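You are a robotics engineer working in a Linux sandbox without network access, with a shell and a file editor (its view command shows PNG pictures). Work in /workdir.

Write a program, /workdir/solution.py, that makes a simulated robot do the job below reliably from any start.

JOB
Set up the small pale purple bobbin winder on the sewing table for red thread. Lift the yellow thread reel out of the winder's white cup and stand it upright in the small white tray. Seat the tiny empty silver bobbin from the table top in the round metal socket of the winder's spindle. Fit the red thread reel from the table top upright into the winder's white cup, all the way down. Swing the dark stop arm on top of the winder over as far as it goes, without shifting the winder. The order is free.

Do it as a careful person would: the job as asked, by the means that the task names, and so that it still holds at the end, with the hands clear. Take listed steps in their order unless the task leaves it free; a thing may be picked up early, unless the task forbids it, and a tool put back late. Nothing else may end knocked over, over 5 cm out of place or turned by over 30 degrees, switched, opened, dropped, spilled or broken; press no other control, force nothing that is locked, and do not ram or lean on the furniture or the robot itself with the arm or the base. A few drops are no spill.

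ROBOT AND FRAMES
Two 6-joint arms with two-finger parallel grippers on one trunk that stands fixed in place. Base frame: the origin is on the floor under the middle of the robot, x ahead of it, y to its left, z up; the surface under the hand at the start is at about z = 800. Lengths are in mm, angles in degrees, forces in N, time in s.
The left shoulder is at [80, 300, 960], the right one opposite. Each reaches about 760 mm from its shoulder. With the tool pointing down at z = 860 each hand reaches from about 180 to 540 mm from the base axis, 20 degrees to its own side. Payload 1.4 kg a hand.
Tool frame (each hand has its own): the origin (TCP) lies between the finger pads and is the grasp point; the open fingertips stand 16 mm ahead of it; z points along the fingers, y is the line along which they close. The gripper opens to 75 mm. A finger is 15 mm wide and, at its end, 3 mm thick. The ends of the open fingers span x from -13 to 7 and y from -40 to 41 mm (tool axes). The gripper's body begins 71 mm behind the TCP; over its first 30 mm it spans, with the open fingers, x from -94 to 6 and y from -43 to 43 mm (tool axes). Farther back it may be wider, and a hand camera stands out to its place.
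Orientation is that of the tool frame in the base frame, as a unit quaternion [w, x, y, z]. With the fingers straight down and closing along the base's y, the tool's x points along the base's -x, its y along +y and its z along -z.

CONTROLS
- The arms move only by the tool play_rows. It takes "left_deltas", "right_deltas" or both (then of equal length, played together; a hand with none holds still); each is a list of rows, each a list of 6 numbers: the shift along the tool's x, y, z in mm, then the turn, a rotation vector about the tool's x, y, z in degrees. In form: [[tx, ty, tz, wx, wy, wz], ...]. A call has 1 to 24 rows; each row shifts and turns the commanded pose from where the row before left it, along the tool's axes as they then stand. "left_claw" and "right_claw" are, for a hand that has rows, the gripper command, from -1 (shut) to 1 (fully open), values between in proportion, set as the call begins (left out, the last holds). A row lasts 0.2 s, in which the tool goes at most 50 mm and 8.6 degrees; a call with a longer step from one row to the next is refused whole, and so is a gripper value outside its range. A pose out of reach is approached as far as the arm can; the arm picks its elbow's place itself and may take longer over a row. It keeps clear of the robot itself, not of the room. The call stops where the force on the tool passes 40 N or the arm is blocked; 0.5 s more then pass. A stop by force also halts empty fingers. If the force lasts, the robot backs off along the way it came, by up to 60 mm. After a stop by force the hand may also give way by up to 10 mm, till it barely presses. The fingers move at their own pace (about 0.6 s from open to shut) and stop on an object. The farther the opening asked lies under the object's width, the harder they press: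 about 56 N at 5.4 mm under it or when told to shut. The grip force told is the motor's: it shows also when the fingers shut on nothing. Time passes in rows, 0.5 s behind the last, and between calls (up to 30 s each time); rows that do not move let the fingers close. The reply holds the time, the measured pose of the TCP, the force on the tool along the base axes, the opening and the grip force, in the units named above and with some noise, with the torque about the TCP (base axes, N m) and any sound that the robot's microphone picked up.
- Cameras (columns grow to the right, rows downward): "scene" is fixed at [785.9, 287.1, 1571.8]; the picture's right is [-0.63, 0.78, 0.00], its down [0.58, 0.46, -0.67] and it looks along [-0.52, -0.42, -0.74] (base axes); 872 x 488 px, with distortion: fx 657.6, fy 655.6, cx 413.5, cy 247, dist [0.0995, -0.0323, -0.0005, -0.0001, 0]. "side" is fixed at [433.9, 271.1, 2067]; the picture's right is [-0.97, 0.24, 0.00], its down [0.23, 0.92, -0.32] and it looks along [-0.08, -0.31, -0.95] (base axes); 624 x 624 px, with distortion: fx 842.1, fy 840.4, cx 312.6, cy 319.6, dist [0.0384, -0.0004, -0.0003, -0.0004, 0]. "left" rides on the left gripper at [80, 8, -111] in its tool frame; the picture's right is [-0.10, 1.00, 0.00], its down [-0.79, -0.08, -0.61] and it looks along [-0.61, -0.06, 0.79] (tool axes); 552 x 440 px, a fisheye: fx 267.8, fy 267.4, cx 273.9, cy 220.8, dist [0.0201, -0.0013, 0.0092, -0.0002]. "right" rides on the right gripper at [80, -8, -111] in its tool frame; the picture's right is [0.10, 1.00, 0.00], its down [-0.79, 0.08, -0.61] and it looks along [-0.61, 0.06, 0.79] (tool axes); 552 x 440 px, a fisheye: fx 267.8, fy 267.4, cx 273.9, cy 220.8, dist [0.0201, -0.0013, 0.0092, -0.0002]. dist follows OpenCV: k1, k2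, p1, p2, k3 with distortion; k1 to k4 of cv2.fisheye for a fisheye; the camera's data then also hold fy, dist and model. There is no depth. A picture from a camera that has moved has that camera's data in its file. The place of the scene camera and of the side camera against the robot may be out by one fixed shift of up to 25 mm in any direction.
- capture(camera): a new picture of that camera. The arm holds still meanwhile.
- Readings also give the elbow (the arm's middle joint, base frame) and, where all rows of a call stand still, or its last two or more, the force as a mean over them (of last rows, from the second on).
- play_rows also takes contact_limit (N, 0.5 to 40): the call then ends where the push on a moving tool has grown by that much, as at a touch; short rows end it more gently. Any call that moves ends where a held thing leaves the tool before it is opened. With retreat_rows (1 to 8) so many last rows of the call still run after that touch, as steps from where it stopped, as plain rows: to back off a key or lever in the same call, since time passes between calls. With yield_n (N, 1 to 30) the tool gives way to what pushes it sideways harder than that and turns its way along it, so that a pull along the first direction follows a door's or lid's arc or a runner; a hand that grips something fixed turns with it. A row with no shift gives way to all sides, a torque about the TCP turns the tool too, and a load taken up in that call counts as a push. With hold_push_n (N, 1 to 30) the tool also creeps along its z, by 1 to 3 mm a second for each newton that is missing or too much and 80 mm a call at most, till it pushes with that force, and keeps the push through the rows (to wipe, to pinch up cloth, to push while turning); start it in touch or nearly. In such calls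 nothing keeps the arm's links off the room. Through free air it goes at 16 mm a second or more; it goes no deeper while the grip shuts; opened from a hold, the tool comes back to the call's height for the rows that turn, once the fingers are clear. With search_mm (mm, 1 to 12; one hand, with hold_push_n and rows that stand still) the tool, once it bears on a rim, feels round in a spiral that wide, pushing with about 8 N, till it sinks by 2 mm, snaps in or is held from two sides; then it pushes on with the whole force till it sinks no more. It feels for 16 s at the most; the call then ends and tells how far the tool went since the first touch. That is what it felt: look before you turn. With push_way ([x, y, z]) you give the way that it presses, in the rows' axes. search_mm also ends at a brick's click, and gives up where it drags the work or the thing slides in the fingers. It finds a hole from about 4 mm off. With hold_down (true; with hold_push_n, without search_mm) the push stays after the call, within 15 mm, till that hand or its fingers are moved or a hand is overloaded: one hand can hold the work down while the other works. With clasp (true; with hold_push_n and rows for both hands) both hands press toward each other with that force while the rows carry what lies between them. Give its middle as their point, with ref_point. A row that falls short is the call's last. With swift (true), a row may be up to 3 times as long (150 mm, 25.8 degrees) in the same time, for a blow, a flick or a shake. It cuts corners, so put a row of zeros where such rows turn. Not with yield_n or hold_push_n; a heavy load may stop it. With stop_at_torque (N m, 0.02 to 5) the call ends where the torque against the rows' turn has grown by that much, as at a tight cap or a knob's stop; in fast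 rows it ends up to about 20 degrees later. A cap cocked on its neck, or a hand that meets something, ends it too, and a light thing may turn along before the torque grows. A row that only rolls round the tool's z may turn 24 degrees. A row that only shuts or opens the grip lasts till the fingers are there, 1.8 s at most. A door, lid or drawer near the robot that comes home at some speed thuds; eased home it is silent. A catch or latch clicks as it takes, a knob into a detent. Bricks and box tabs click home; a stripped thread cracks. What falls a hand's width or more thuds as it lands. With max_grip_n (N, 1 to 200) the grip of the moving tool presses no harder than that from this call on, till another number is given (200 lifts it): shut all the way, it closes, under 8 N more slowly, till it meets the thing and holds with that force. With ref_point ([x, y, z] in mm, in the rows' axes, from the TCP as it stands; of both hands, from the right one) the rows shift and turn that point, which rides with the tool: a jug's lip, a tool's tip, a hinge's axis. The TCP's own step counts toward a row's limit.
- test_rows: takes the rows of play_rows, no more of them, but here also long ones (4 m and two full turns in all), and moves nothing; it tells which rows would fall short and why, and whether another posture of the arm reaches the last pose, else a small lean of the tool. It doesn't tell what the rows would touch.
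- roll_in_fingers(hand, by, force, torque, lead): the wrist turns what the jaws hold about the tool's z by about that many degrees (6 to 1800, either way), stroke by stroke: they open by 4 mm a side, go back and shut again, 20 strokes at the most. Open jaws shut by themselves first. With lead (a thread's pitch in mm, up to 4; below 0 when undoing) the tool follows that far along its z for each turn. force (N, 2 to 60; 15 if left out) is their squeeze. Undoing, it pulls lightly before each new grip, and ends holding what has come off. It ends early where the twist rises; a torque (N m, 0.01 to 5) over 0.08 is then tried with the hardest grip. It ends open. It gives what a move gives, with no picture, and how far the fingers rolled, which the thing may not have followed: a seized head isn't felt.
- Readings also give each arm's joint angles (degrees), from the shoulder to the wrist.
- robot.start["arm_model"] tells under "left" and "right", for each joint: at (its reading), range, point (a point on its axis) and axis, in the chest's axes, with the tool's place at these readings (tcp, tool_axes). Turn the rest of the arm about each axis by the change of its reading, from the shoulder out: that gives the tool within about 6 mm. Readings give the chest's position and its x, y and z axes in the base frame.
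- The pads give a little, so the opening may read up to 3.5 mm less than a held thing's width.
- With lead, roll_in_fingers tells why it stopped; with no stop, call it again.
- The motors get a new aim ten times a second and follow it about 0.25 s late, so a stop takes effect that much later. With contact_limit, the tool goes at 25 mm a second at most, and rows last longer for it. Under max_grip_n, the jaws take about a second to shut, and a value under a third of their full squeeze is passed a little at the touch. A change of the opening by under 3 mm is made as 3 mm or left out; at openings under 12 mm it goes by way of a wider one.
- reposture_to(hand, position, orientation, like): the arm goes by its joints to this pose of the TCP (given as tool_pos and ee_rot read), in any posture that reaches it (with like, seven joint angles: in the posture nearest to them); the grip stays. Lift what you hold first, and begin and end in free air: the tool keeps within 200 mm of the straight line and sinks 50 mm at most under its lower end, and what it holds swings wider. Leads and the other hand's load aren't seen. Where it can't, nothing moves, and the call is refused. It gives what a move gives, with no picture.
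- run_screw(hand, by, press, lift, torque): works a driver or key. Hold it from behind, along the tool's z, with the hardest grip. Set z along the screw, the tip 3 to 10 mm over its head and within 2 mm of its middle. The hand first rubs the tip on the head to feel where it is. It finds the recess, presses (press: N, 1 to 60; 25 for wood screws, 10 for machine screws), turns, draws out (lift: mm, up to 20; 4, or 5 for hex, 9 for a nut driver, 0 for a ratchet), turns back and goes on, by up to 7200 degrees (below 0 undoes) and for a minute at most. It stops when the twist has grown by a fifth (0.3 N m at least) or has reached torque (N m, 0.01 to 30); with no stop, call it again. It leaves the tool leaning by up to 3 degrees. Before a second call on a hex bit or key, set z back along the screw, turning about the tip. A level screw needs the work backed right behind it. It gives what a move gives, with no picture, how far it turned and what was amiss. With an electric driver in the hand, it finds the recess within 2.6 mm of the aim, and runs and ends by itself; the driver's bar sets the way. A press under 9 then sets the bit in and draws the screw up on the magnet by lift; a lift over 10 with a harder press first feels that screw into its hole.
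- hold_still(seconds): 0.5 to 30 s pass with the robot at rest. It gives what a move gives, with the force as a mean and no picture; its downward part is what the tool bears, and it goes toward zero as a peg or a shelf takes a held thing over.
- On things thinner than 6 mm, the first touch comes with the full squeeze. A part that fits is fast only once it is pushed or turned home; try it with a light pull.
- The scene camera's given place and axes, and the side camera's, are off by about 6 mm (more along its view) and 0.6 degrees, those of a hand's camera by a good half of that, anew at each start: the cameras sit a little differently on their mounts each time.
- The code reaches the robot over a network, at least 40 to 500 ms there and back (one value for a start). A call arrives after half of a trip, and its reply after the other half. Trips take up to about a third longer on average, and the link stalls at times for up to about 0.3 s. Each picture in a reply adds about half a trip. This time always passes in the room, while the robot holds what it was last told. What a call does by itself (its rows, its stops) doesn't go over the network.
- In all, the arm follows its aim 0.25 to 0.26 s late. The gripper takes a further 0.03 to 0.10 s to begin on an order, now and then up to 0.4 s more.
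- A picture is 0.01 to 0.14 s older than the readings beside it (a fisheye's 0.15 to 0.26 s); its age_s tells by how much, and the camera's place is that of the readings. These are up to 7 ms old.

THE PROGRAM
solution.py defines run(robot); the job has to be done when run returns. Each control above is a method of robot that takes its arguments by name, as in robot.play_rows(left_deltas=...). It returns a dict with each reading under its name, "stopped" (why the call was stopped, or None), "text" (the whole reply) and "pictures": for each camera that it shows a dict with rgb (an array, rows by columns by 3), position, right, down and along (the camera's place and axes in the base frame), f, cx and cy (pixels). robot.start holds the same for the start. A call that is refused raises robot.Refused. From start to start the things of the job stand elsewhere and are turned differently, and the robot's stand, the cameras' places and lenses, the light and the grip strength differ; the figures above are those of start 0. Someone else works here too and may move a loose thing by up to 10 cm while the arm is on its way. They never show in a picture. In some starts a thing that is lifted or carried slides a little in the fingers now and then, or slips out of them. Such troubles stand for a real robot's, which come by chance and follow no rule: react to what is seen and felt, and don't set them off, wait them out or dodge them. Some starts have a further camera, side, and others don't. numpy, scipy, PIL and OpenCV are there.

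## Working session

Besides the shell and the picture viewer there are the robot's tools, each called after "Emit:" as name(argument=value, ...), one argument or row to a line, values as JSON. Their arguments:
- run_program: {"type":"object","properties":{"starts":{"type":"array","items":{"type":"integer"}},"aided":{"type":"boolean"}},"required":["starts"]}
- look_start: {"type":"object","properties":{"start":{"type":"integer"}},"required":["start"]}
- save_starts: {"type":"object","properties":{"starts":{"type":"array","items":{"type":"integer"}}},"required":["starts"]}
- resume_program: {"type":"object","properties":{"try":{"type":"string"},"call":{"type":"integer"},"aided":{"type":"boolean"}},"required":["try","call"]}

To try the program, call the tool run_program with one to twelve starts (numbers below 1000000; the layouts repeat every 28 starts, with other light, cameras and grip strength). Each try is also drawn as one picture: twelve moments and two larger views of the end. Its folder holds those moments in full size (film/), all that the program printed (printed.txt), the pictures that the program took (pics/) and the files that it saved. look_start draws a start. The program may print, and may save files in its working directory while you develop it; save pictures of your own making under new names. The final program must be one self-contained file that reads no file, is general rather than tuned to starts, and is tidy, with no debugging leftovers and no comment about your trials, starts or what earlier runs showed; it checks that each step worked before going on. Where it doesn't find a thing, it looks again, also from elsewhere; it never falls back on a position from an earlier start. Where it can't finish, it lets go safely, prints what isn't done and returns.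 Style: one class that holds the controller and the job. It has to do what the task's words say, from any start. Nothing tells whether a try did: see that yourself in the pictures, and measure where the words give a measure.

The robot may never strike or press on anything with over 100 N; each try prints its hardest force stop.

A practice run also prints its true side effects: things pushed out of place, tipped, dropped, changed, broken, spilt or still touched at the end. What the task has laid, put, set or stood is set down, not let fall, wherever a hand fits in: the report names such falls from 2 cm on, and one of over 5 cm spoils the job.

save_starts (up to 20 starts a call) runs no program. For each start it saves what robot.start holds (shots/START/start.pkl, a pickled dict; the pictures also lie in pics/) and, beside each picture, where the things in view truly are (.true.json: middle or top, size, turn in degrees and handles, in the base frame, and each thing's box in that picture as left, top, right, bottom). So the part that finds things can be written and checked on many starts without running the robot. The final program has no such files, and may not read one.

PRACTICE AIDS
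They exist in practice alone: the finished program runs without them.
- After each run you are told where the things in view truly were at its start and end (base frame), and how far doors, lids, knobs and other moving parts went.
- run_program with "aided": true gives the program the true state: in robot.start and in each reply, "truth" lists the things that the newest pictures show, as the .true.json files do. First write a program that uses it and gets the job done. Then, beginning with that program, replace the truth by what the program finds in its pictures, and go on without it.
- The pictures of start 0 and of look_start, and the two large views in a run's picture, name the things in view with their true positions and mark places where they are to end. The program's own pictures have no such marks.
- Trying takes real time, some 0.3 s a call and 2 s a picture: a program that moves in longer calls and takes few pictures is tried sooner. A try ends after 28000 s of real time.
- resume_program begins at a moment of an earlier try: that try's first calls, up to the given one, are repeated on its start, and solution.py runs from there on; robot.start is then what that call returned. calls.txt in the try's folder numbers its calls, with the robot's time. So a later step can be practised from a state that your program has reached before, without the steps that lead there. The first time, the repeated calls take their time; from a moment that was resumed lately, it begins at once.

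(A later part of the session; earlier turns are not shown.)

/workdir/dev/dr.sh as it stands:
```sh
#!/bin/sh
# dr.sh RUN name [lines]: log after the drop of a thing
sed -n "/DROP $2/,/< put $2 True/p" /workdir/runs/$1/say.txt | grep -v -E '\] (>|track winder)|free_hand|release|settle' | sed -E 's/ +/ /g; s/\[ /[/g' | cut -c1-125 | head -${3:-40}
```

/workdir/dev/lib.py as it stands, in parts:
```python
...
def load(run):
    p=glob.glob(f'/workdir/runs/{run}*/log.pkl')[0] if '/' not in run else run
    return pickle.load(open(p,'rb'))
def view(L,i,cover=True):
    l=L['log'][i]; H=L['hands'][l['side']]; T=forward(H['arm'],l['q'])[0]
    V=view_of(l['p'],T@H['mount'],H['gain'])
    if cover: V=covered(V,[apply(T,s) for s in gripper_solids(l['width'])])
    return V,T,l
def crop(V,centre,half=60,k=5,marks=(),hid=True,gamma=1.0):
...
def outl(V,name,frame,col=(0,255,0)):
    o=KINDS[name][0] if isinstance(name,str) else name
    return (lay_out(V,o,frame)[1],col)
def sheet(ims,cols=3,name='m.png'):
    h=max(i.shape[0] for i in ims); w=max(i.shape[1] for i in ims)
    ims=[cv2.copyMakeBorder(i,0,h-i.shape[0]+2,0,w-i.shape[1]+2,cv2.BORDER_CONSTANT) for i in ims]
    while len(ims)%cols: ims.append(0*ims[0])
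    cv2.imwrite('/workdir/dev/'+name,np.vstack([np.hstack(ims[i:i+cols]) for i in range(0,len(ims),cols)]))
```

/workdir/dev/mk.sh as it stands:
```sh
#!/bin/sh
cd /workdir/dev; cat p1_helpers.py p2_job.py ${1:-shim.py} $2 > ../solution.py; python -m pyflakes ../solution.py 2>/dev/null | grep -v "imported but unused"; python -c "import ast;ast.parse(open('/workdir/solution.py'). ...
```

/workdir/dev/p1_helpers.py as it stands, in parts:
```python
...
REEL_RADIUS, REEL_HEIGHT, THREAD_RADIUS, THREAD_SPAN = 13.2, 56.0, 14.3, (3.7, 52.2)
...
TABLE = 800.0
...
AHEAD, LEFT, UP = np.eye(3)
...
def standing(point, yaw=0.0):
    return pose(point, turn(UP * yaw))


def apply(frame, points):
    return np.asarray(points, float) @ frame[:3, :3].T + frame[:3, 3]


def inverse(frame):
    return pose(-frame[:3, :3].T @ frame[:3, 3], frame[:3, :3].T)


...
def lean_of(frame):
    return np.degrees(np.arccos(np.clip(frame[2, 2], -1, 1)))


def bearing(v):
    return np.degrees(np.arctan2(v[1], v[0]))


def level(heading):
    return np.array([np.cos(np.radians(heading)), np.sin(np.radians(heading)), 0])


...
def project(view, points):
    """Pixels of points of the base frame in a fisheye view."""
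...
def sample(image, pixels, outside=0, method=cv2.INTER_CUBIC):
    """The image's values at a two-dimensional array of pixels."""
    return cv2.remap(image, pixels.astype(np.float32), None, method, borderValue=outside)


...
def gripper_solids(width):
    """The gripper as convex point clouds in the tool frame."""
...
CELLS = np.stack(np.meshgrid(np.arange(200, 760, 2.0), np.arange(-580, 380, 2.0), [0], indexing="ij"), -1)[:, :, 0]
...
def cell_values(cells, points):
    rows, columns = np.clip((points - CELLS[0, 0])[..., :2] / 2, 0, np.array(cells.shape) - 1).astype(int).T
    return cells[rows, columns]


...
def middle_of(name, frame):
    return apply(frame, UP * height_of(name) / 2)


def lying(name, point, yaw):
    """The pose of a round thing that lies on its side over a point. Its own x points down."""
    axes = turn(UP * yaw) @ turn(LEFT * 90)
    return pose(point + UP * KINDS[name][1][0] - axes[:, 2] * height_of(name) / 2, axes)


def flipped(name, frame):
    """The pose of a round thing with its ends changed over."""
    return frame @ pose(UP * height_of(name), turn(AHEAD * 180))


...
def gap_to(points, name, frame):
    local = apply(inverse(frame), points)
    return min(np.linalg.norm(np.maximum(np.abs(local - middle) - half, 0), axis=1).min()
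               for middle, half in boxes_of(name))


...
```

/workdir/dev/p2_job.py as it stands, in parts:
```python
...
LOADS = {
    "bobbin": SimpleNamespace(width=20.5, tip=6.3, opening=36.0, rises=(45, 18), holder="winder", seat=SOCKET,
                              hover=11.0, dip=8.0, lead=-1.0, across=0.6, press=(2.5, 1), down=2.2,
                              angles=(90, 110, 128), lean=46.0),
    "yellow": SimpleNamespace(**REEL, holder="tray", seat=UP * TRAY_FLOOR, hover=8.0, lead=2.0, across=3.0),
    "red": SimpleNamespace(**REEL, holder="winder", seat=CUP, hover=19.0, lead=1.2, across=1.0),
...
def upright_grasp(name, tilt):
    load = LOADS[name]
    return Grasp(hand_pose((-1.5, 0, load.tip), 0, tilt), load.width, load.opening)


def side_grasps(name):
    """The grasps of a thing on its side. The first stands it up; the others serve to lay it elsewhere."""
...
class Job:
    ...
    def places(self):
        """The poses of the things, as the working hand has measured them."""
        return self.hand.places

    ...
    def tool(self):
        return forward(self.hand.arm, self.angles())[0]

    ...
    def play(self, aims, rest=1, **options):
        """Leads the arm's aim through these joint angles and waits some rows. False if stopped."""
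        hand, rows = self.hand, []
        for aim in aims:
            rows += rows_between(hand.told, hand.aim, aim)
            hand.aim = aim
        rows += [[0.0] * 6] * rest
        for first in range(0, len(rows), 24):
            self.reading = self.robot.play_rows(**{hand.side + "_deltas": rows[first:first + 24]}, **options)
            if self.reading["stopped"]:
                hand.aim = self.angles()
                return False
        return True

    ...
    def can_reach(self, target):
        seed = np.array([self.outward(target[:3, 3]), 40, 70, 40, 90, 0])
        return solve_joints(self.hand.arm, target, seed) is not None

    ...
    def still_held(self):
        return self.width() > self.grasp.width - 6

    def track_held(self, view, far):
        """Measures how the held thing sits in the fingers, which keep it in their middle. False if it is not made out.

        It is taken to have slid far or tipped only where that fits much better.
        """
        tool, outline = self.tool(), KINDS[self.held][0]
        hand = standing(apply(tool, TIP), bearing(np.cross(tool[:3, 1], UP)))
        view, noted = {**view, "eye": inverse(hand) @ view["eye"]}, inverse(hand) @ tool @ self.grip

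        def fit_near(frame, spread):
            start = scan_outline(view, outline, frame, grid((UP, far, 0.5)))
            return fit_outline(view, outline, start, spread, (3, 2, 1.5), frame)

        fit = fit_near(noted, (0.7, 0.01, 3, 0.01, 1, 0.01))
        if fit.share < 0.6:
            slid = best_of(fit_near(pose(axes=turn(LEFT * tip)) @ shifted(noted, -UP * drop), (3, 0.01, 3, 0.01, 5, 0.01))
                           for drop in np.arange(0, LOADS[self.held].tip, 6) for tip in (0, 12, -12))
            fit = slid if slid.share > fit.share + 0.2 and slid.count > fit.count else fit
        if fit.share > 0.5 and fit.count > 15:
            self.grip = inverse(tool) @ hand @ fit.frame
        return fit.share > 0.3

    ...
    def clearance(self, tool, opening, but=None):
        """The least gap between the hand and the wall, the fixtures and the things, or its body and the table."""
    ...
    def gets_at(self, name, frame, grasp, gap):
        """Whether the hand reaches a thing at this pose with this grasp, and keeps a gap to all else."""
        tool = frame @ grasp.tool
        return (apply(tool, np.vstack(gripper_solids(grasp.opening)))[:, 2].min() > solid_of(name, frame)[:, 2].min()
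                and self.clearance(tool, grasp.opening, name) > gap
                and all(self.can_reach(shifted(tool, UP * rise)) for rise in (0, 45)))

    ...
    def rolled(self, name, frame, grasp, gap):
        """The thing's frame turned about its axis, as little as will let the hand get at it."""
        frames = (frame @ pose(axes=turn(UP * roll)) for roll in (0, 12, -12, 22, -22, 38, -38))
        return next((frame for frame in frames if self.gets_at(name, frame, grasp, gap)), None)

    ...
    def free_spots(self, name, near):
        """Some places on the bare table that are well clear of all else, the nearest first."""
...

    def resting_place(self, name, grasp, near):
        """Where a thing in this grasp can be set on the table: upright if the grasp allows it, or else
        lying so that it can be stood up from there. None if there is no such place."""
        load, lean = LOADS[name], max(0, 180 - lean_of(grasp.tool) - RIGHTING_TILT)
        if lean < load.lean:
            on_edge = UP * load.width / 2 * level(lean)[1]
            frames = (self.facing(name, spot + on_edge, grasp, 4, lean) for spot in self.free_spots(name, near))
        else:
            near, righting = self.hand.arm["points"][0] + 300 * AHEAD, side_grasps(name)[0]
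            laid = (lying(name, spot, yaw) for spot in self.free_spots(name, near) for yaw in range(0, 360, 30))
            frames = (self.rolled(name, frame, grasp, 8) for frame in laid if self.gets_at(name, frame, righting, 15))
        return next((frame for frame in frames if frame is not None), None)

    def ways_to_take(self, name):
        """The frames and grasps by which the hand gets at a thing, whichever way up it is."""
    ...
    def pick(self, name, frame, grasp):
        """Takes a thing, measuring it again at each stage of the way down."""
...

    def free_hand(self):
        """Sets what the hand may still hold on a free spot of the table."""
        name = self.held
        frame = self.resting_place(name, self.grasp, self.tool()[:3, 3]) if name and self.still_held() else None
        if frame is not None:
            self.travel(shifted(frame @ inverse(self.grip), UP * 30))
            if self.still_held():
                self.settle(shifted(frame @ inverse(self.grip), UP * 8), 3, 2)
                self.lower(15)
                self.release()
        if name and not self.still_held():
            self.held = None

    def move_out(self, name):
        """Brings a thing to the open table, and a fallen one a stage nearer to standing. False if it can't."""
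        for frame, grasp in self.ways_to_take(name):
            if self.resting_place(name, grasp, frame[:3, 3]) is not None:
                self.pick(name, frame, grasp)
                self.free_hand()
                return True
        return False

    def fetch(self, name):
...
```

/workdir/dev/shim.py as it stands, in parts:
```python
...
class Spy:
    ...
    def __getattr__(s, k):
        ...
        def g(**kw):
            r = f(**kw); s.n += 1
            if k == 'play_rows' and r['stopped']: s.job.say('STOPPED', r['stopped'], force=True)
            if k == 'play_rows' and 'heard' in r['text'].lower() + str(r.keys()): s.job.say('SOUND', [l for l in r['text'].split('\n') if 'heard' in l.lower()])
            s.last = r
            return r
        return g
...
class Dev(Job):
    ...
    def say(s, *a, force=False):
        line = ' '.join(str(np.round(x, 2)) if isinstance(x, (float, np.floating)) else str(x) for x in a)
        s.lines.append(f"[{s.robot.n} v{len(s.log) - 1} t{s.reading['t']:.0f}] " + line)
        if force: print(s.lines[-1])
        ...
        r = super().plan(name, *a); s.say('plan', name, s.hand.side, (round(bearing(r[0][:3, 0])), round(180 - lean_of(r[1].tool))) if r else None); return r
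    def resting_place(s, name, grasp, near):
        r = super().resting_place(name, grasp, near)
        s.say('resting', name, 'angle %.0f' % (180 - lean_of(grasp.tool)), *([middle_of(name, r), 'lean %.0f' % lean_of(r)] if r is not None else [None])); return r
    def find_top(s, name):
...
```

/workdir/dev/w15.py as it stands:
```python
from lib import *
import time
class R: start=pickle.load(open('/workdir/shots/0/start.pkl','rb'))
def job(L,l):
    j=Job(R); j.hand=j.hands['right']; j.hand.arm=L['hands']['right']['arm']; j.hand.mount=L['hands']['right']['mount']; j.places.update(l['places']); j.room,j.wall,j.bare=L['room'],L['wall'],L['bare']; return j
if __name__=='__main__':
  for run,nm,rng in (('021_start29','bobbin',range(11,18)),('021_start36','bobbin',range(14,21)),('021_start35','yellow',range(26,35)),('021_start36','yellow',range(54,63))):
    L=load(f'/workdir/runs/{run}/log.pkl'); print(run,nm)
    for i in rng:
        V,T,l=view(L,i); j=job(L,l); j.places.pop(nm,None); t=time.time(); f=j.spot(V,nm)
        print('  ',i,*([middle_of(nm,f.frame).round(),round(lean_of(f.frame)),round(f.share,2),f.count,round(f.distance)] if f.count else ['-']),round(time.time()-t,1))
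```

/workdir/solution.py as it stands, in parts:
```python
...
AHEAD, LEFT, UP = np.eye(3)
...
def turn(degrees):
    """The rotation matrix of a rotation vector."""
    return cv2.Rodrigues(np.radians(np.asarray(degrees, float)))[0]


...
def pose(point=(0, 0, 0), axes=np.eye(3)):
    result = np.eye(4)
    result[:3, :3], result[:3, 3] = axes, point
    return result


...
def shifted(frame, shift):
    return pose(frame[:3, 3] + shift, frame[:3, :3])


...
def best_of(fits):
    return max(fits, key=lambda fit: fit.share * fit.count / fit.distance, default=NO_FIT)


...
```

```bash
cd /workdir/dev; cat > w30.py <<'E'
from w15 import *
L=load('/workdir/runs/023_start29/log.pkl'); l=L['log'][45]; j=job(L,l)
j.places['red']=flipped('red',standing([591,-217,800.],10))
for frame,grasp in j.ways_to_take('red'):
    print('angle',round(180-lean_of(grasp.tool)), 'hand heading',round(bearing((frame@grasp.tool)[:3,2])))
    near=j.hand.arm['points'][0]+300*AHEAD; righting=side_grasps('red')[0]
    spot=j.free_spots('red',near)[0]
    for yaw in range(0,360,30):
        f=lying('red',spot,yaw); tool=f@grasp.tool
        print('   ',yaw,'right',j.gets_at('red',f,righting,15),'low',round(apply(tool,np.vstack(gripper_solids(grasp.opening)))[:,2].min()-800,1),'clear',round(j.clearance(tool,grasp.opening,'red')),'reach',j.can_reach(tool), 'tilt',round(180-lean_of(tool)), 'x up',round(tool[2,0],2))
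    if round(180-lean_of(grasp.tool))==123: break
E
python w30.py | tail -27
```

```text
    330 right False low 7.1 clear 17 reach False tilt 40 x up 0.64
angle 154 hand heading 10
    0 right False low -35.5 clear -35 reach False tilt 64 x up 0.9
    30 right False low -35.5 clear -35 reach False tilt 64 x up 0.9
    60 right True low -35.5 clear -81 reach True tilt 64 x up 0.9
    90 right True low -35.5 clear -92 reach True tilt 64 x up 0.9
    120 right True low -35.5 clear -81 reach False tilt 64 x up 0.9
    150 right False low -35.5 clear -35 reach False tilt 64 x up 0.9
    180 right False low -35.5 clear -35 reach False tilt 64 x up 0.9
    210 right False low -35.5 clear -35 reach False tilt 64 x up 0.9
    240 right False low -35.5 clear -35 reach False tilt 64 x up 0.9
    270 right False low -35.5 clear -35 reach True tilt 64 x up 0.9
    300 right False low -35.5 clear -35 reach True tilt 64 x up 0.9
    330 right False low -35.5 clear -35 reach False tilt 64 x up 0.9
angle 123 hand heading 22
    0 right False low 8.4 clear 33 reach False tilt 33 x up 0.54
    30 right False low 8.4 clear 11 reach False tilt 33 x up 0.54
    60 right True low 8.4 clear -47 reach True tilt 33 x up 0.54
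    90 right True low 8.4 clear -53 reach True tilt 33 x up 0.54
    120 right True low 8.4 clear -47 reach True tilt 33 x up 0.54
    150 right False low 8.4 clear 11 reach False tilt 33 x up 0.54
    180 right False low 8.4 clear 33 reach False tilt 33 x up 0.54
    210 right False low 8.4 clear 33 reach False tilt 33 x up 0.54
    240 right False low 8.4 clear 19 reach True tilt 33 x up 0.54
    270 right False low 8.4 clear 19 reach True tilt 33 x up 0.54
    300 right False low 8.4 clear 33 reach True tilt 33 x up 0.54
    330 right False low 8.4 clear 33 reach False tilt 33 x up 0.54
```

```bash
cd /workdir/dev; cat > w31.py <<'E'
from w15 import *
for run,i in (('023_start29',45),('023_start35',40),('023_start36',40),('023_start39',40),('017_start19',24),('017_start26',24),('017_start20',24),('017_start22',24)):
  try: L=load(f'/workdir/runs/{run}/log.pkl')
  except Exception as e: print(run,'none'); continue
  l=L['log'][min(i,len(L['log'])-1)]; j=job(L,l); name='red'
  grasp=upright_grasp('red',57); grasp=grasp._replace(tool=flipped(name,np.eye(4))@grasp.tool)
  near=j.hand.arm['points'][0]+300*AHEAD; righting=side_grasps('red')[0]
  spots = CELLS[::10, ::10].reshape(-1, 3) + UP * TABLE
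  spots = spots[(cell_values(j.bare, spots) > 50) & (cell_values(j.room, spots) > 90)]
  spots = spots[np.linalg.norm(spots - j.hands["right"].arm["points"][0], axis=1) < 540]
  others = [(o,f) for o,f in j.places.items() if o!=name]
  S=[s for s in spots[np.argsort(np.linalg.norm(spots - near, axis=1))] if all(gap_to(s[None],*o)>60 for o in others)]
  t=time.time(); ok=[]
  for k,s in enumerate(S):
    if k%3: continue
    for yaw in range(0,360,30):
        f=lying(name,s,yaw)
        if j.gets_at(name,f,righting,15) and j.rolled(name,f,grasp,8) is not None: ok.append((k,yaw)); break
  print(run,len(S),j.wall,ok[:6],len(ok),round(time.time()-t,1))
E
python w31.py
```

```text
023_start29 78 -430.0 [(69, 150)] 1 1.6
023_start35 75 -438.0 [(27, 90)] 1 1.8
023_start36 78 -484.0 [(0, 60), (72, 300)] 2 1.7
023_start39 91 -436.0 [(18, 90)] 1 1.9
017_start19 none
017_start26 50 -428.0 [] 0 0.9
017_start20 70 -432.0 [] 0 1.5
017_start22 55 -432.0 [] 0 1.2
```

```bash
cd /workdir/dev; grep -rh "out of reach" ../runs/0*/calls.txt 2>/dev/null | cut -c1-200 | sed -E 's/^[0-9 .]+//' | sort | uniq -c | sort -rn | head -5; grep -rl "out of reach" ../runs/*/ 2>/dev/null | head; cat f_tmp.py | head -30
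python - <<'E'
import re
s=open('p2_job.py').read()
s=s.replace('''            if self.reading["stopped"]:
''','''            if self.reading["stopped"] or "out of reach" in self.reading["text"]:
''')
s=s.replace('''and waits some rows. False if stopped."""''','''and waits some rows. False if it ends short."""''')
s=s.replace('''    def resting_place(self, name, grasp, near):
        """Where a thing in this grasp can be set on the table: upright if the grasp allows it, or else
        lying so that it can be stood up from there. None if there is no such place."""''','''    def resting_place(self, name, grasp, near, anyhow):
        """Where a thing in this grasp can be set on the table: upright if the grasp allows it, or else
        lying, either anyhow or so that it can be stood up from there. None if there is no such place."""''')
s=s.replace('''            frames = (self.rolled(name, frame, grasp, 8) for frame in laid if self.gets_at(name, frame, righting, 15))
''','''            frames = (self.rolled(name, frame, grasp, 8) for frame in laid
                      if anyhow or self.gets_at(name, frame, righting, 15))
''')
s=s.replace('''    def free_hand(self):
        """Sets what the hand may still hold on a free spot of the table."""
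        name = self.held
        frame = self.resting_place(name, self.grasp, self.tool()[:3, 3]) if name and self.still_held() else None
''','''    def free_hand(self, anyhow=True):
        """Sets what the hand may still hold on a free spot of the table."""
        name, near = self.held, self.tool()[:3, 3]
        frame = self.resting_place(name, self.grasp, near, anyhow) if name and self.still_held() else None
''')
s=s.replace('''        for frame, grasp in self.ways_to_take(name):
            if self.resting_place(name, grasp, frame[:3, 3]) is not None:
                self.pick(name, frame, grasp)
                self.free_hand()
                return True
        return False
''','''        for anyhow in (False, True):
            for frame, grasp in self.ways_to_take(name):
                if self.resting_place(name, grasp, frame[:3, 3], anyhow) is not None:
                    self.pick(name, frame, grasp)
                    self.free_hand(anyhow)
                    return True
        return False
''')
s=s.replace('''            slid = best_of(fit_near(pose(axes=turn(LEFT * tip)) @ shifted(noted, -UP * drop), (3, 0.01, 3, 0.01, 5, 0.01))
                           for drop in np.arange(0, LOADS[self.held].tip, 6) for tip in (0, 12, -12))
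''','''            frames = (pose(axes=turn(LEFT * tip)) @ shifted(noted, -UP * drop)
                      for drop in np.arange(0, LOADS[self.held].tip, 6) for tip in (0, 12, -12))
            slid = best_of(fit_near(frame, (3, 0.01, 3, 0.01, 5, 0.01)) for frame in frames)
''')
open('p2_job.py','w').write(s)
t=open('shim.py').read()
t=t.replace('''    def resting_place(s, name, grasp, near):
        r = super().resting_place(name, grasp, near)
        s.say('resting', name,''','''    def resting_place(s, name, grasp, near, anyhow):
        r = super().resting_place(name, grasp, near, anyhow)
        s.say('resting', name, anyhow,''')
t=t.replace('''            s.last = r
''','''            if k == 'play_rows' and 'out of reach' in r['text']: s.job.say('SHORT', force=True)
            s.last = r
''')
open('shim.py','w').write(t)
E
diff p2_v023.py p2_job.py | grep -c '^>' ; ./mk.sh shim.py f_drop.py; python chk.py ../solution.py | head
```

```text
../runs/007_start1/solution.py
../runs/007_start14/solution.py
../runs/008_start1/solution.py
../runs/009_start1/solution.py
../runs/010_start0/solution.py
../runs/011_start0/solution.py
../runs/012_start0/solution.py
../runs/012_start8/solution.py
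../runs/013_start0/solution.py
../runs/014_start0/solution.py


DROP = ['bobbin', 'yellow', 'red']
_travel = Dev.travel; _put = Dev.put; ARMED = []
def put(s, name):
    if name in DROP: DROP.remove(name); ARMED.append(name)
    return _put(s, name)
def travel(s, target):
    if not ARMED: return _travel(s, target)
    name = ARMED.pop()
    rng = np.random.default_rng(int(abs(s.robot.start['left_tool_pos'][0]) * 10 + abs(s.robot.start['right_tool_pos'][1]) * 1000) + len(name))
    a, b = s.overhead(s.tool()), s.overhead(target); share = rng.uniform(-0.25, 1.0)
    mid = nudged(a, max(share, 0) * step_between(a, b)) if share > 0 else nudged(a, -share * 3 * step_between(a, s.tool()))
    s.glide(*([a] if share > 0 else []), mid)
    s.say('DROP', name, float(share), s.tool()[:3, 3], force=True)
    s.set_jaws(s.grasp.width + 4); s.set_jaws(0); s.hand.aim = s.angles()
    return False
Dev.put = put; Dev.travel = travel


_run = Dev.run
def run2(s):
    r = s.robot.play_rows(left_deltas=[[0, 0, 0, 0, 0, 20]] * 7)
    print([k for k in r if not k.startswith(('left_', 'right_'))], r['stopped'], [l for l in r['text'].split('\n') if 'short' in l])
    r = s.robot.play_rows(left_deltas=[[0, 0, 0, 0, 0, -20]] * 6 + [[0] * 6] * 3); s.reading = r; s.hand.aim = s.angles(); print(s.hand.aim)
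    _run(s)
Dev.run = run2
18
unused top {'time', 'run', 'traceback'}
unused local adjust_camera {'eye'}
unused local fit {'s'}
unused methods {'__getattr__'}
unknown self attrs set()
long [1369, 1389, 1390, 1395, 1404, 1408, 1411, 1415, 1417, 1419, 1422, 1424, 1428, 1432, 1433, 1437, 1453, 1455]
```

Emit:
run_program(
  starts=[29,40,41,42],
  aided=true,
)

```text
start 29: the program ran to its end; ended at 419 s after 383 calls; force stops 0; side effects: none; picture: runs/024_start29/film.png
truly, at the start (base frame, mm): thread reel middle [590.0, -35.0, 883.0], turned 90.0 degrees; bobbin tray top [420.0, -110.0, 803.0], turned 90.0 degrees; empty bobbin middle [562.0, 32.0, 806.0], turned -93.0 degrees; winder spindle top [590.0, -110.0, 858.0], turned -90.0 degrees; thread reel middle [580.0, -342.0, 828.0], turned 19.0 degrees; winder reel cup top [590.0, -35.0, 855.0], turned -90.0 degrees; bobbin winder stop arm middle [580.0, -153.0, 867.0], turned to 0.0 degrees (shut 0.0, open 25.0); sewing machine power switch middle [535.0, 190.0, 832.0], turned to -0.0 degrees (shut 0.0, open 24.0); wound bobbin middle [575.0, 350.0, 866.0], turned 90.0 degrees; bobbin winder power switch middle [520.0, -145.0, 829.0], turned to -0.0 degrees (shut 0.0, open 24.0); bobbin tray middle [420.0, -110.0, 807.0], turned 90.0 degrees; sewing machine stitch dial middle [590.0, 210.0, 940.0], turned to -60.0 degrees (shut -60.0, open 60.0); sewing machine middle [642.0, 378.0, 953.0], turned -90.0 degrees; sewing machine speed dial middle [590.0, 205.0, 1040.0], turned to -60.0 degrees (shut -60.0, open 60.0); bobbin winder spindle middle [590.0, -110.0, 858.0], turned to -0.0 degrees (shut 0.0, open 360.0); sewing machine start key middle [598.0, 480.0, 975.0], slid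 to -0.0 (shut 0.0, open 3.0)
truly, at the end (base frame, mm): thread reel middle [424.0, -111.0, 832.0], turned 92.0 degrees; bobbin tray top [420.0, -110.0, 803.0], turned 90.0 degrees; empty bobbin middle [591.0, -110.0, 864.0], turned -88.0 degrees; winder spindle top [590.0, -110.0, 858.0], turned -101.0 degrees; thread reel middle [589.0, -36.0, 883.0], turned 135.0 degrees; winder reel cup top [590.0, -35.0, 855.0], turned -90.0 degrees; bobbin winder stop arm middle [583.0, -141.0, 867.0], turned to 25.0 degrees (shut 0.0, open 25.0); bobbin tray middle [420.0, -110.0, 807.0], turned 90.0 degrees; bobbin winder power switch middle [520.0, -145.0, 829.0], turned to -0.0 degrees (shut 0.0, open 24.0); sewing machine start key middle [598.0, 480.0, 975.0], slid to -0.0 (shut 0.0, open 3.0); wound bobbin middle [575.0, 350.0, 866.0], turned 90.0 degrees; bobbin winder spindle middle [590.0, -110.0, 858.0], turned to -10.6 degrees (shut 0.0, open 360.0); bobbin winder middle [580.0, -90.0, 834.0], turned -90.0 degrees; sewing machine needle bar middle [638.0, 480.0, 917.0], slid to -0.0 (shut 0.0, open 18.0); sewing machine power switch middle [535.0, 190.0, 832.0], turned to -0.0 degrees (shut 0.0, open 24.0); sewing machine middle [642.0, 378.0, 953.0], turned -90.0 degrees
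truly, parts that move: bobbin winder stop arm turns from 0 (shut) to 25 (open) degrees: 0 at the start, 0 to 25 on the way, 25 at the end; sewing machine power switch turns from 0 (shut) to 24 (open) degrees: -0 at the start, -0 to -0 on the way, -0 at the end; bobbin winder power switch turns from 0 (shut) to 24 (open) degrees: -0 at the start, -0 to -0 on the way, -0 at the end; sewing machine stitch dial turns from -60 (shut) to 60 (open) degrees: -60 at the start, -60 to -60 on the way, -60 at the end; sewing machine speed dial turns from -60 (shut) to 60 (open) degrees: -60 at the start, -60 to -60 on the way, -60 at the end; bobbin winder spindle turns from 0 (shut) to 360 (open) degrees: -0 at the start, -10.7 to 0.3 on the way, -10.6 at the end; sewing machine start key slides from 0 (shut) to 3 (open) mm: -0 at the start, -0 to -0 on the way, -0 at the end; sewing machine needle bar slides from 0 (shut) to 18 (open) mm: -0 at the start, -0 to -0 on the way, -0 at the end
[41 v10 t49] DROP bobbin 0.23 [542.2  -9.  949.9]
[44 v10 t53] < put bobbin False
[165 v36 t166] DROP yellow 0.23 [545.3 -52.1 952.2]
[168 v36 t171] < put yellow False
[224 v51 t229] DROP red 0.61 [ 581.2 -148.4  953.3]
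[227 v51 t234] < put red False

start 40: the program ran to its end; ended at 1245 s after 1087 calls; force stops 0; side effects: none; picture: runs/024_start40/film.png
truly, at the start (base frame, mm): thread reel middle [540.0, -35.0, 883.0], turned 90.0 degrees; bobbin tray top [370.0, -110.0, 803.0], turned 90.0 degrees; empty bobbin middle [344.0, 24.0, 806.0], turned -87.0 degrees; winder spindle top [540.0, -110.0, 858.0], turned -90.0 degrees; thread reel middle [548.0, -214.0, 828.0], turned 170.0 degrees; winder reel cup top [540.0, -35.0, 855.0], turned -90.0 degrees; bobbin winder stop arm middle [530.0, -153.0, 867.0], turned to 0.0 degrees (shut 0.0, open 25.0); sewing machine power switch middle [485.0, 190.0, 832.0], turned to -0.0 degrees (shut 0.0, open 24.0); sewing machine stitch dial middle [540.0, 210.0, 940.0], turned to -60.0 degrees (shut -60.0, open 60.0); bobbin winder power switch middle [470.0, -145.0, 829.0], turned to -0.0 degrees (shut 0.0, open 24.0); sewing machine middle [592.0, 378.0, 953.0], turned -90.0 degrees; bobbin tray middle [370.0, -110.0, 807.0], turned 90.0 degrees; sewing machine speed dial middle [540.0, 205.0, 1040.0], turned to -60.0 degrees (shut -60.0, open 60.0); bobbin winder spindle middle [540.0, -110.0, 858.0], turned to -0.0 degrees (shut 0.0, open 360.0); sewing machine start key middle [548.0, 480.0, 975.0], slid to -0.0 (shut 0.0, open 3.0); bobbin winder middle [530.0, -90.0, 834.0], turned -90.0 degrees
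truly, at the end (base frame, mm): thread reel middle [372.0, -107.0, 832.0], turned 106.0 degrees; bobbin tray top [370.0, -110.0, 803.0], turned 90.0 degrees; empty bobbin middle [540.0, -109.0, 864.0], turned -120.0 degrees; winder spindle top [540.0, -110.0, 858.0], turned -89.0 degrees; thread reel middle [604.0, -96.0, 814.0], turned -2.0 degrees; winder reel cup top [540.0, -35.0, 855.0], turned -90.0 degrees; bobbin winder stop arm middle [533.0, -141.0, 867.0], turned to 25.0 degrees (shut 0.0, open 25.0); bobbin tray middle [370.0, -110.0, 807.0], turned 90.0 degrees; bobbin winder power switch middle [470.0, -145.0, 829.0], turned to -0.0 degrees (shut 0.0, open 24.0); sewing machine start key middle [548.0, 480.0, 975.0], slid to -0.0 (shut 0.0, open 3.0); wound bobbin middle [525.0, 350.0, 866.0], turned 90.0 degrees; bobbin winder spindle middle [540.0, -110.0, 858.0], turned to 0.6 degrees (shut 0.0, open 360.0); sewing machine needle bar middle [588.0, 480.0, 917.0], slid to -0.0 (shut 0.0, open 18.0); sewing machine middle [592.0, 378.0, 953.0], turned -90.0 degrees; bobbin winder middle [530.0, -90.0, 834.0], turned -90.0 degrees; sewing machine stitch dial middle [540.0, 210.0, 940.0], turned to -60.0 degrees (shut -60.0, open 60.0)
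truly, parts that move: bobbin winder stop arm turns from 0 (shut) to 25 (open) degrees: 0 at the start, 0 to 25 on the way, 25 at the end; sewing machine power switch turns from 0 (shut) to 24 (open) degrees: -0 at the start, -0 to -0 on the way, -0 at the end; sewing machine stitch dial turns from -60 (shut) to 60 (open) degrees: -60 at the start, -60 to -60 on the way, -60 at the end; bobbin winder power switch turns from 0 (shut) to 24 (open) degrees: -0 at the start, -0 to -0 on the way, -0 at the end; sewing machine speed dial turns from -60 (shut) to 60 (open) degrees: -60 at the start, -60 to -60 on the way, -60 at the end; bobbin winder spindle turns from 0 (shut) to 360 (open) degrees: -0 at the start, -0 to 0.6 on the way, 0.6 at the end; sewing machine start key slides from 0 (shut) to 3 (open) mm: -0 at the start, -0 to -0 on the way, -0 at the end; sewing machine needle bar slides from 0 (shut) to 18 (open) mm: -0 at the start, -0 to -0 on the way, -0 at the end
[35 v10 t46] DROP bobbin 0.82 [509.2 -89.6 951.4]
[38 v10 t50] < put bobbin False
[117 v27 t130] DROP yellow 0.82 [406.8 -98.9 950.8]
[120 v27 t134] < put yellow False
[138 v32 t152] < pick yellow False
[157 v38 t173] < pick yellow False
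[176 v44 t194] < pick yellow False
[199 v50 t219] < pick yellow False
[220 v57 t242] < pick yellow False
[223 v58 t247] < inspect yellow False
[239 v63 t262] < pick yellow False
[257 v69 t283] < pick yellow False
[279 v76 t307] < pick yellow False
[300 v82 t330] < pick yellow False
[320 v88 t353] < pick yellow False
[342 v95 t377] < pick yellow False
[345 v96 t382] < inspect yellow False
[366 v103 t404] < pick yellow False
[386 v109 t426] < pick yellow False
[405 v115 t448] < pick yellow False
[424 v121 t469] < pick yellow False
[443 v127 t490] < pick yellow False
[462 v133 t512] < pick yellow False
[465 v134 t516] < inspect yellow False
[468 v135 t520] < inspect red False
[471 v136 t522] < inspect red False
[474 v137 t524] < inspect red False
[538 v156 t588] < pick yellow False
[561 v163 t613] < pick yellow False
[579 v169 t633] < pick yellow False
[598 v175 t654] < pick yellow False
[616 v181 t675] < pick yellow False
[636 v187 t697] < pick yellow False
[639 v188 t702] < inspect yellow False
[654 v193 t716] < pick yellow False
[675 v199 t740] < pick yellow False
[695 v205 t762] < pick yellow False
[713 v211 t783] < pick yellow False
[733 v217 t805] < pick yellow False
[753 v223 t828] < pick yellow False
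[756 v224 t832] < inspect yellow False
[793 v234 t877] SHORT
[885 v255 t987] < pick red False
[906 v262 t1013] < pick red False
[935 v270 t1046] < pick red False
[969 v279 t1086] DROP red 0.51 [ 547.5 -129.9  946.1]
[972 v279 t1091] < put red False
[1004 v290 t1132] < find red False
[1007 v291 t1137] < inspect red False
[1039 v302 t1179] < find red False
[1042 v303 t1184] < inspect red False
[1074 v314 t1226] < find red False
[1077 v315 t1231] < inspect red False
Not done: the red reel is not down in the cup

start 41: the program ran to its end; ended at 263 s after 242 calls; force stops 0; side effects: none; picture: runs/024_start41/film.png
truly, at the start (base frame, mm): thread reel middle [540.0, -35.0, 883.0], turned 90.0 degrees; bobbin tray top [370.0, -110.0, 803.0], turned 90.0 degrees; empty bobbin middle [363.0, 90.0, 806.0], turned 175.0 degrees; winder spindle top [540.0, -110.0, 858.0], turned -90.0 degrees; thread reel middle [424.0, -243.0, 828.0], turned -159.0 degrees; winder reel cup top [540.0, -35.0, 855.0], turned -90.0 degrees; bobbin winder stop arm middle [530.0, -153.0, 867.0], turned to 0.0 degrees (shut 0.0, open 25.0); wound bobbin middle [525.0, 350.0, 866.0], turned 90.0 degrees; sewing machine power switch middle [485.0, 190.0, 832.0], turned to -0.0 degrees (shut 0.0, open 24.0); sewing machine stitch dial middle [540.0, 210.0, 940.0], turned to -60.0 degrees (shut -60.0, open 60.0); bobbin winder power switch middle [470.0, -145.0, 829.0], turned to -0.0 degrees (shut 0.0, open 24.0); sewing machine middle [592.0, 378.0, 953.0], turned -90.0 degrees; bobbin tray middle [370.0, -110.0, 807.0], turned 90.0 degrees; sewing machine speed dial middle [540.0, 205.0, 1040.0], turned to -60.0 degrees (shut -60.0, open 60.0); bobbin winder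 spindle middle [540.0, -110.0, 858.0], turned to -0.0 degrees (shut 0.0, open 360.0); sewing machine start key middle [548.0, 480.0, 975.0], slid to -0.0 (shut 0.0, open 3.0)
truly, at the end (base frame, mm): thread reel middle [373.0, -106.0, 832.0], turned 95.0 degrees; bobbin tray top [371.0, -109.0, 803.0], turned 90.0 degrees; empty bobbin middle [541.0, -109.0, 864.0], turned 144.0 degrees; winder spindle top [540.0, -110.0, 858.0], turned -102.0 degrees; thread reel middle [539.0, -37.0, 883.0], turned -140.0 degrees; winder reel cup top [540.0, -35.0, 855.0], turned -90.0 degrees; bobbin winder stop arm middle [533.0, -141.0, 867.0], turned to 25.0 degrees (shut 0.0, open 25.0); bobbin winder power switch middle [470.0, -145.0, 829.0], turned to -0.0 degrees (shut 0.0, open 24.0); bobbin tray middle [371.0, -109.0, 807.0], turned 90.0 degrees; sewing machine start key middle [548.0, 480.0, 975.0], slid to -0.0 (shut 0.0, open 3.0); wound bobbin middle [525.0, 350.0, 866.0], turned 90.0 degrees; bobbin winder spindle middle [540.0, -110.0, 858.0], turned to -12.1 degrees (shut 0.0, open 360.0); sewing machine needle bar middle [588.0, 480.0, 917.0], slid to -0.0 (shut 0.0, open 18.0); bobbin winder middle [530.0, -90.0, 834.0], turned -90.0 degrees; sewing machine middle [592.0, 378.0, 953.0], turned -90.0 degrees; sewing machine stitch dial middle [540.0, 210.0, 940.0], turned to -60.0 degrees (shut -60.0, open 60.0)
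truly, parts that move: bobbin winder stop arm turns from 0 (shut) to 25 (open) degrees: 0 at the start, 0 to 25 on the way, 25 at the end; sewing machine power switch turns from 0 (shut) to 24 (open) degrees: -0 at the start, -0 to -0 on the way, -0 at the end; sewing machine stitch dial turns from -60 (shut) to 60 (open) degrees: -60 at the start, -60 to -60 on the way, -60 at the end; bobbin winder power switch turns from 0 (shut) to 24 (open) degrees: -0 at the start, -0 to -0 on the way, -0 at the end; sewing machine speed dial turns from -60 (shut) to 60 (open) degrees: -60 at the start, -60 to -60 on the way, -60 at the end; bobbin winder spindle turns from 0 (shut) to 360 (open) degrees: -0 at the start, -13 to -0 on the way, -12.1 at the end; sewing machine start key slides from 0 (shut) to 3 (open) mm: -0 at the start, -0 to -0 on the way, -0 at the end; sewing machine needle bar slides from 0 (shut) to 18 (open) mm: -0 at the start, -0 to -0 on the way, -0 at the end
[37 v10 t46] DROP bobbin -0.12 [361.7  88.5 912.9]
[40 v10 t51] < put bobbin False
[98 v26 t112] DROP yellow -0.12 [533.2 -39.3 939.8]
[101 v26 t116] < put yellow False
[155 v41 t172] DROP red 0.73 [508.2 -93.1 951.2]
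[158 v41 t176] < put red False

start 42: the program ran to its end; ended at 345 s after 305 calls; force stops 0; side effects: none; picture: runs/024_start42/film.png
truly, at the start (base frame, mm): thread reel middle [540.0, -35.0, 883.0], turned 90.0 degrees; bobbin tray top [370.0, -110.0, 803.0], turned 90.0 degrees; empty bobbin middle [336.0, 26.0, 806.0], turned -132.0 degrees; winder spindle top [540.0, -110.0, 858.0], turned -90.0 degrees; thread reel middle [310.0, -249.0, 828.0], turned 136.0 degrees; winder reel cup top [540.0, -35.0, 855.0], turned -90.0 degrees; bobbin winder stop arm middle [530.0, -153.0, 867.0], turned to 0.0 degrees (shut 0.0, open 25.0); wound bobbin middle [525.0, 350.0, 866.0], turned 90.0 degrees; sewing machine power switch middle [485.0, 190.0, 832.0], turned to -0.0 degrees (shut 0.0, open 24.0); bobbin winder power switch middle [470.0, -145.0, 829.0], turned to -0.0 degrees (shut 0.0, open 24.0); sewing machine stitch dial middle [540.0, 210.0, 940.0], turned to -60.0 degrees (shut -60.0, open 60.0); bobbin tray middle [370.0, -110.0, 807.0], turned 90.0 degrees; sewing machine middle [592.0, 378.0, 953.0], turned -90.0 degrees; sewing machine speed dial middle [540.0, 205.0, 1040.0], turned to -60.0 degrees (shut -60.0, open 60.0); bobbin winder spindle middle [540.0, -110.0, 858.0], turned to -0.0 degrees (shut 0.0, open 360.0); sewing machine start key middle [548.0, 480.0, 975.0], slid to -0.0 (shut 0.0, open 3.0)
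truly, at the end (base frame, mm): thread reel middle [371.0, -109.0, 832.0], turned 107.0 degrees; bobbin tray top [371.0, -110.0, 803.0], turned 90.0 degrees; empty bobbin middle [540.0, -110.0, 864.0], turned 22.0 degrees; winder spindle top [540.0, -110.0, 858.0], turned -92.0 degrees; thread reel middle [538.0, -35.0, 883.0], turned 151.0 degrees; winder reel cup top [540.0, -35.0, 855.0], turned -90.0 degrees; bobbin winder stop arm middle [533.0, -141.0, 867.0], turned to 25.0 degrees (shut 0.0, open 25.0); bobbin tray middle [371.0, -110.0, 807.0], turned 90.0 degrees; bobbin winder power switch middle [470.0, -145.0, 829.0], turned to -0.0 degrees (shut 0.0, open 24.0); sewing machine start key middle [548.0, 480.0, 975.0], slid to -0.0 (shut 0.0, open 3.0); wound bobbin middle [525.0, 350.0, 866.0], turned 90.0 degrees; bobbin winder spindle middle [540.0, -110.0, 858.0], turned to -1.6 degrees (shut 0.0, open 360.0); sewing machine needle bar middle [588.0, 480.0, 917.0], slid to -0.0 (shut 0.0, open 18.0); bobbin winder middle [530.0, -90.0, 834.0], turned -90.0 degrees; sewing machine middle [592.0, 378.0, 953.0], turned -90.0 degrees; sewing machine stitch dial middle [540.0, 210.0, 940.0], turned to -60.0 degrees (shut -60.0, open 60.0)
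truly, parts that move: bobbin winder stop arm turns from 0 (shut) to 25 (open) degrees: 0 at the start, 0 to 25 on the way, 25 at the end; sewing machine power switch turns from 0 (shut) to 24 (open) degrees: -0 at the start, -0 to -0 on the way, -0 at the end; bobbin winder power switch turns from 0 (shut) to 24 (open) degrees: -0 at the start, -0 to -0 on the way, -0 at the end; sewing machine stitch dial turns from -60 (shut) to 60 (open) degrees: -60 at the start, -60 to -60 on the way, -60 at the end; sewing machine speed dial turns from -60 (shut) to 60 (open) degrees: -60 at the start, -60 to -60 on the way, -60 at the end; bobbin winder spindle turns from 0 (shut) to 360 (open) degrees: -0 at the start, -1.6 to -0 on the way, -1.6 at the end; sewing machine start key slides from 0 (shut) to 3 (open) mm: -0 at the start, -0 to -0 on the way, -0 at the end; sewing machine needle bar slides from 0 (shut) to 18 (open) mm: -0 at the start, -0 to -0 on the way, -0 at the end
[23 v6 t32] < pick bobbin False
[48 v13 t58] DROP bobbin 0.55 [479.6 -53.2 953. ]
[51 v13 t62] < put bobbin False
[145 v35 t173] DROP yellow 0.55 [452.  -85.5 951.2]
[148 v35 t177] < put yellow False
[207 v50 t239] DROP red 0.37 [ 396.3 -178.6  950.9]
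[210 v50 t244] < put red False
```

```bash
cd /workdir/dev; ./dr.sh 024_start40 yellow 42; echo; sed -n '/< inspect yellow False/,$p' ../runs/024_start40/say.txt | sed -n '/^\[75[0-9]/,/DROP red/p' | grep -v -E '\] (>|track winder|spot)|free_hand|release' | sed -E 's/ +/ /g; s/\[ /[/g' | cut -c1-125 | head -70
```

```text
[117 v27 t130] DROP yellow 0.82 [406.8 -98.9 950.8]
[120 v27 t134] < put yellow False
[122 v28 t135] spot yellow [425.5 -93.5 814.9] lean 88 0.94 31 228
[125 v29 t138] spot yellow [426.7 -94.5 815.1] lean 89 1.0 37 213
[128 v30 t140] track yellow True [427. -94. 813.4] [0.3 0.5 -1.6] (0.99, 73) lean 91 
[128 v30 t140] top yellow [1. -0. 0.] [([443.0, -92.0, 814.0], 90, 90.0)]
[128 v30 t140] < find yellow True
[128 v30 t140] resting yellow False angle 128 [360. -300. 814.3] lean 90
[132 v31 t146] track yellow True [425.3 -93.5 814.2] [-1.5 1. -0.9] (0.85, 63) lean 90 
[138 v32 t152] track yellow False [425.2 -93.5 814.3] [0. 0. 0.] (0.51, 38) lean 90 
[138 v32 t152] < pick yellow False
[138 v32 t152] < move_out yellow True
[140 v33 t153] spot yellow none
[143 v34 t158] spot yellow [425.6 -98. 813.9] lean 89 0.88 30 364
[146 v35 t162] spot yellow [425.7 -93.4 815.3] lean 89 1.0 35 209
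[149 v36 t164] track yellow True [426.6 -92.5 813.4] [0.9 0.8 -1.9] (0.99, 73) lean 91 
[149 v36 t164] top yellow [1. -0. 0.] [([443.0, -92.0, 814.0], 90, 90.0)]
[149 v36 t164] < find yellow True
[149 v36 t164] resting yellow False angle 128 [360. -300. 814.3] lean 90
[153 v37 t169] track yellow True [425.2 -93.7 814.2] [-0.5 -0.3 -1. ] (0.84, 62) lean 90 
[157 v38 t173] track yellow False [425.1 -93.7 814.3] [0. 0. 0.] (0.55, 41) lean 90 
[157 v38 t173] < pick yellow False
[157 v38 t173] < move_out yellow True
[159 v39 t174] spot yellow none
[162 v40 t179] spot yellow [425.6 -98.1 813.6] lean 89 0.86 31 366
[165 v41 t183] spot yellow [425.9 -93.3 815.6] lean 89 1.0 35 210
[168 v42 t185] track yellow True [426. -92.5 813.6] [0.1 0.8 -2. ] (0.99, 73) lean 91 
[168 v42 t185] top yellow [1. -0. 0.] [([443.0, -92.0, 814.0], 90, 90.0)]
[168 v42 t185] < find yellow True
[168 v42 t185] resting yellow False angle 128 [360. -300. 814.3] lean 90
[172 v43 t190] track yellow True [425.2 -93.7 814.1] [-0.7 -0.4 -1.5] (0.85, 63) lean 90 
[176 v44 t194] track yellow False [425.1 -93.7 814.3] [0. 0. 0.] (0.5, 37) lean 90 
[176 v44 t194] < pick yellow False
[176 v44 t194] < move_out yellow True
[178 v45 t195] spot yellow none
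[181 v46 t200] spot yellow [425.1 -99.1 813.6] lean 89 0.86 30 363
[184 v47 t204] spot yellow [425.8 -93.2 815.1] lean 89 1.0 36 212
[187 v48 t206] track yellow True [426.4 -92.9 813.5] [0.6 0.3 -1.7] (0.99, 73) lean 91 
[187 v48 t206] top yellow [1. -0. 0.] [([443.0, -92.0, 814.0], 90, 90.0)]
[187 v48 t206] < find yellow True
[187 v48 t206] resting yellow False angle 128 [360. -300. 814.3] lean 90
[191 v49 t211] track yellow True [425.2 -93.6 814.1] [-0.6 -0.3 -1. ] (0.86, 64) lean 90 

[753 v223 t828] track yellow False [425.6 -93.5 814.4] [0. 0. 0.] (0.51, 38) lean 90 
[753 v223 t828] < pick yellow False
[753 v223 t828] < move_out yellow True
[756 v224 t832] track tray True [383.9 -108.8 796.4] [-0.1 0.2 -0.1] (0.98, 41) 
[756 v224 t832] track yellow False [384. -108.8 800.4] [0. 0. 0.] (0.16, 12) lean 0 
[756 v224 t832] < inspect yellow False
[764 v227 t839] track yellow True [427.7 -94.2 813.5] [1.4 1. -2.1] (1.0, 74) lean 91 
[764 v227 t839] top yellow [1. -0. 0.] [([443.0, -92.0, 814.0], 90, 90.0)]
[764 v227 t839] < find yellow True
[764 v227 t839] resting yellow False angle 128 [360. -300. 814.3] lean 90
[768 v228 t844] track yellow True [425. -93.6 814.4] [-1.3 1.6 -1.2] (0.84, 62) lean 90 
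[771 v229 t847] track yellow True [425.1 -95.4 814.2] [0.2 -1.8 -0.3] (0.61, 45) lean 90 
[773 v230 t848] track yellow True [425.4 -95.3 814.1] [0.4 -0.6 -0.2] (0.58, 43) lean 90 
[775 v230 t851] < pick yellow True
[775 v230 t851] resting yellow False angle 128 [360. -300. 814.3] lean 90
[781 v230 t865] < move_out yellow True
[789 v233 t874] track yellow True [342.9 -323.9 811. ] [-0.2 -1.4 -0.6] (0.99, 73) lean 91 
[792 v234 t877] track yellow False [342.9 -323.9 811. ] [0. 0. 0.] (0.0, 0) lean 91 
[793 v234 t877] SHORT
[795 v235 t880] track yellow True [343.7 -324.9 810.6] [0.9 -0.9 -0.4] (0.88, 65) lean 90 
[795 v235 t880] top yellow [0.5 0.9 -0. ] [([347.0, -297.0, 813.0], 90, 150.0)]
[795 v235 t880] < find yellow True
[795 v235 t880] resting yellow False angle 55 [364.9 -320.3 829.9] lean 10
[802 v236 t892] track yellow True [339.5 -322.4 812.2] [-3.6 0.2 0.6] (0.97, 66) lean 91 
[807 v237 t897] track yellow True [339.5 -322.7 812.6] [0. -0.3 0.7] (0.76, 52) lean 91 
[811 v238 t900] track yellow True [339.5 -321.6 812.5] [-0. 0.9 -0. ] (0.75, 51) lean 91 
[813 v238 t904] < pick yellow True
[813 v238 t904] resting yellow False angle 55 [364.9 -300. 829.9] lean 10
[822 v238 t918] settle 7 [0.6 -0.1 1.7 0. -0. -0.4] True
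[826 v238 t925] < move_out yellow True
[834 v241 t931] track yellow True [354.8 -300.7 798.7] [0.6 0. -0.9] (0.78, 58) lean 0 
[834 v241 t931] top yellow [0. 0. 1.] [([345.0, -298.0, 828.0], 0, 78.0)]
[834 v241 t931] < find yellow True
[834 v241 t931] plan yellow right (0, 38)
[838 v242 t936] track yellow True [355.1 -299.4 798.3] [0.9 1.3 -1.3] (0.78, 58) lean 0 
[842 v243 t940] track yellow True [354.2 -299.6 799.1] [-0.6 -0.1 0.5] (0.73, 54) lean 0 
[844 v244 t941] track yellow True [354.3 -299.6 799.1] [-0.1 -0.1 0.1] (0.76, 56) lean 0 
[846 v244 t944] < pick yellow True
[848 v245 t945] held yellow w 25.2 [-0.2 0.5 -0.3] (0.64, 32) tip [-0.3 0. 29.2] True
[851 v246 t950] held yellow w 25.2 [0. 0.1 -0.1] (0.12, 8) tip [-0.3 0. 29.2] True
[851 v246 t950] track tray True [382. -108.6 798.5] [-2. 0.1 2.2] (0.98, 53) me [1.7 2.3 27.6]
[854 v247 t953] track tray True [382.2 -108.7 798.8] [0.2 -0. 0.3] (0.98, 53) me [1.3 2.4 7.1]
[857 v248 t955] track tray True [382.4 -108.6 798.6] [0.2 0. -0.2] (0.96, 52) me [-0.3 1.4 1.1]
[860 v248 t960] < put yellow True
[863 v249 t963] track tray True [383.4 -110.1 797.8] [1. -1.5 -0.8] (0.8, 37) 
[863 v249 t963] track yellow True [383.6 -108.4 803.2] [0.2 1.8 1.4] (0.77, 57) lean 0 
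[863 v249 t963] < inspect yellow True
[871 v252 t970] track red True [560.2 -218.6 798.4] [0.6 -0.2 -0.9] (0.82, 61) lean 0 
[871 v252 t970] top red [0. 0. 1.] [([548.0, -214.0, 828.0], 0, 170.0)]
[871 v252 t970] < find red True
[871 v252 t970] plan red right (59, 38)
[875 v253 t978] track red True [557.7 -216.7 799.2] [-2. 1.7 -0.1] (0.82, 61) lean 0 
[878 v254 t981] track red True [557.4 -215.5 799.8] [-0.2 1.2 0.5] (0.72, 53) lean 0 
[885 v255 t987] track red False [557.1 -216.8 800.2] [0. 0. 0.] (0.73, 54) lean 0 
[885 v255 t987] < pick red False
[899 v260 t1004] track red True [560.1 -218.5 798.7] [0.5 0. -0.7] (0.84, 62) lean 0 
[899 v260 t1004] top red [0. 0. 1.] [([548.0, -214.0, 828.0], 0, 170.0)]
[899 v260 t1004] < find red True
[899 v260 t1004] plan red right (59, 38)
[903 v261 t1010] track red True [557.5 -216.1 799.2] [-2.1 2.4 -0.2] (0.88, 65) lean 0 
[906 v262 t1013] track red False [557.4 -216.2 799.3] [0. 0. 0.] (0.78, 58) lean 0 
[906 v262 t1013] < pick red False
[920 v267 t1029] track red True [560.2 -218.2 798.5] [0.3 0.3 -0.8] (0.88, 65) lean 0 
[920 v267 t1029] top red [0. 0. 1.] [([548.0, -214.0, 828.0], 0, 170.0)]
[920 v267 t1029] < find red True
[920 v267 t1029] plan red right (59, 38)
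[924 v268 t1036] track red True [557.5 -216.7 799.4] [-2.5 1.8 0.1] (0.82, 61) lean 0 
[929 v269 t1041] track red True [557.4 -214.8 799.6] [-0.1 1.8 0.2] (0.7, 52) lean 0 
[935 v270 t1046] track red False [556.9 -216.5 800.2] [0. 0. 0.] (0.76, 56) lean 0 
[935 v270 t1046] < pick red False
```

```bash
cd /workdir/dev; cat > w32.py <<'E'
from w15 import *
L=load('/workdir/runs/024_start40/log.pkl'); ims=[]
for i,nm in ((254,'red'),(255,'red'),(262,'red'),(32,'yellow'),(281,None),(285,None)):
    V,T,l=view(L,i)
    if nm:
        f=l['places'][nm]; facing = level(bearing(apply(inverse(f), V["eye"][:3, 3])))
        px=project(V, apply(f, np.linspace(UP * 18, UP * 42, 10) + THREAD_RADIUS * facing))
        print(i,sample(V['rgb'],px[None])[0].round()[::2].tolist())
        ims.append(crop(V,middle_of(nm,f),70,3,[outl(V,nm,f),(px,(255,255,0))],gamma=0.7))
    else: ims.append(crop(V,[604,-96,814.],70,3,gamma=0.7))
sheet(ims)
E
python w32.py
```

```text
254 [[25.0, 4.0, 4.0], [25.0, 2.0, 1.0], [30.0, 2.0, 1.0], [31.0, 1.0, -0.0], [20.0, 2.0, 1.0]]
255 [[23.0, 2.0, 0.0], [23.0, 1.0, 1.0], [26.0, 2.0, 3.0], [31.0, 2.0, 1.0], [18.0, 2.0, 1.0]]
262 [[22.0, 3.0, 2.0], [23.0, 1.0, 0.0], [27.0, 3.0, 3.0], [22.0, 0.0, 0.0], [19.0, 3.0, 0.0]]
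32 [[63.0, 47.0, 16.0], [62.0, 48.0, 18.0], [59.0, 45.0, 19.0], [60.0, 48.0, 24.0], [60.0, 47.0, 25.0]]
```

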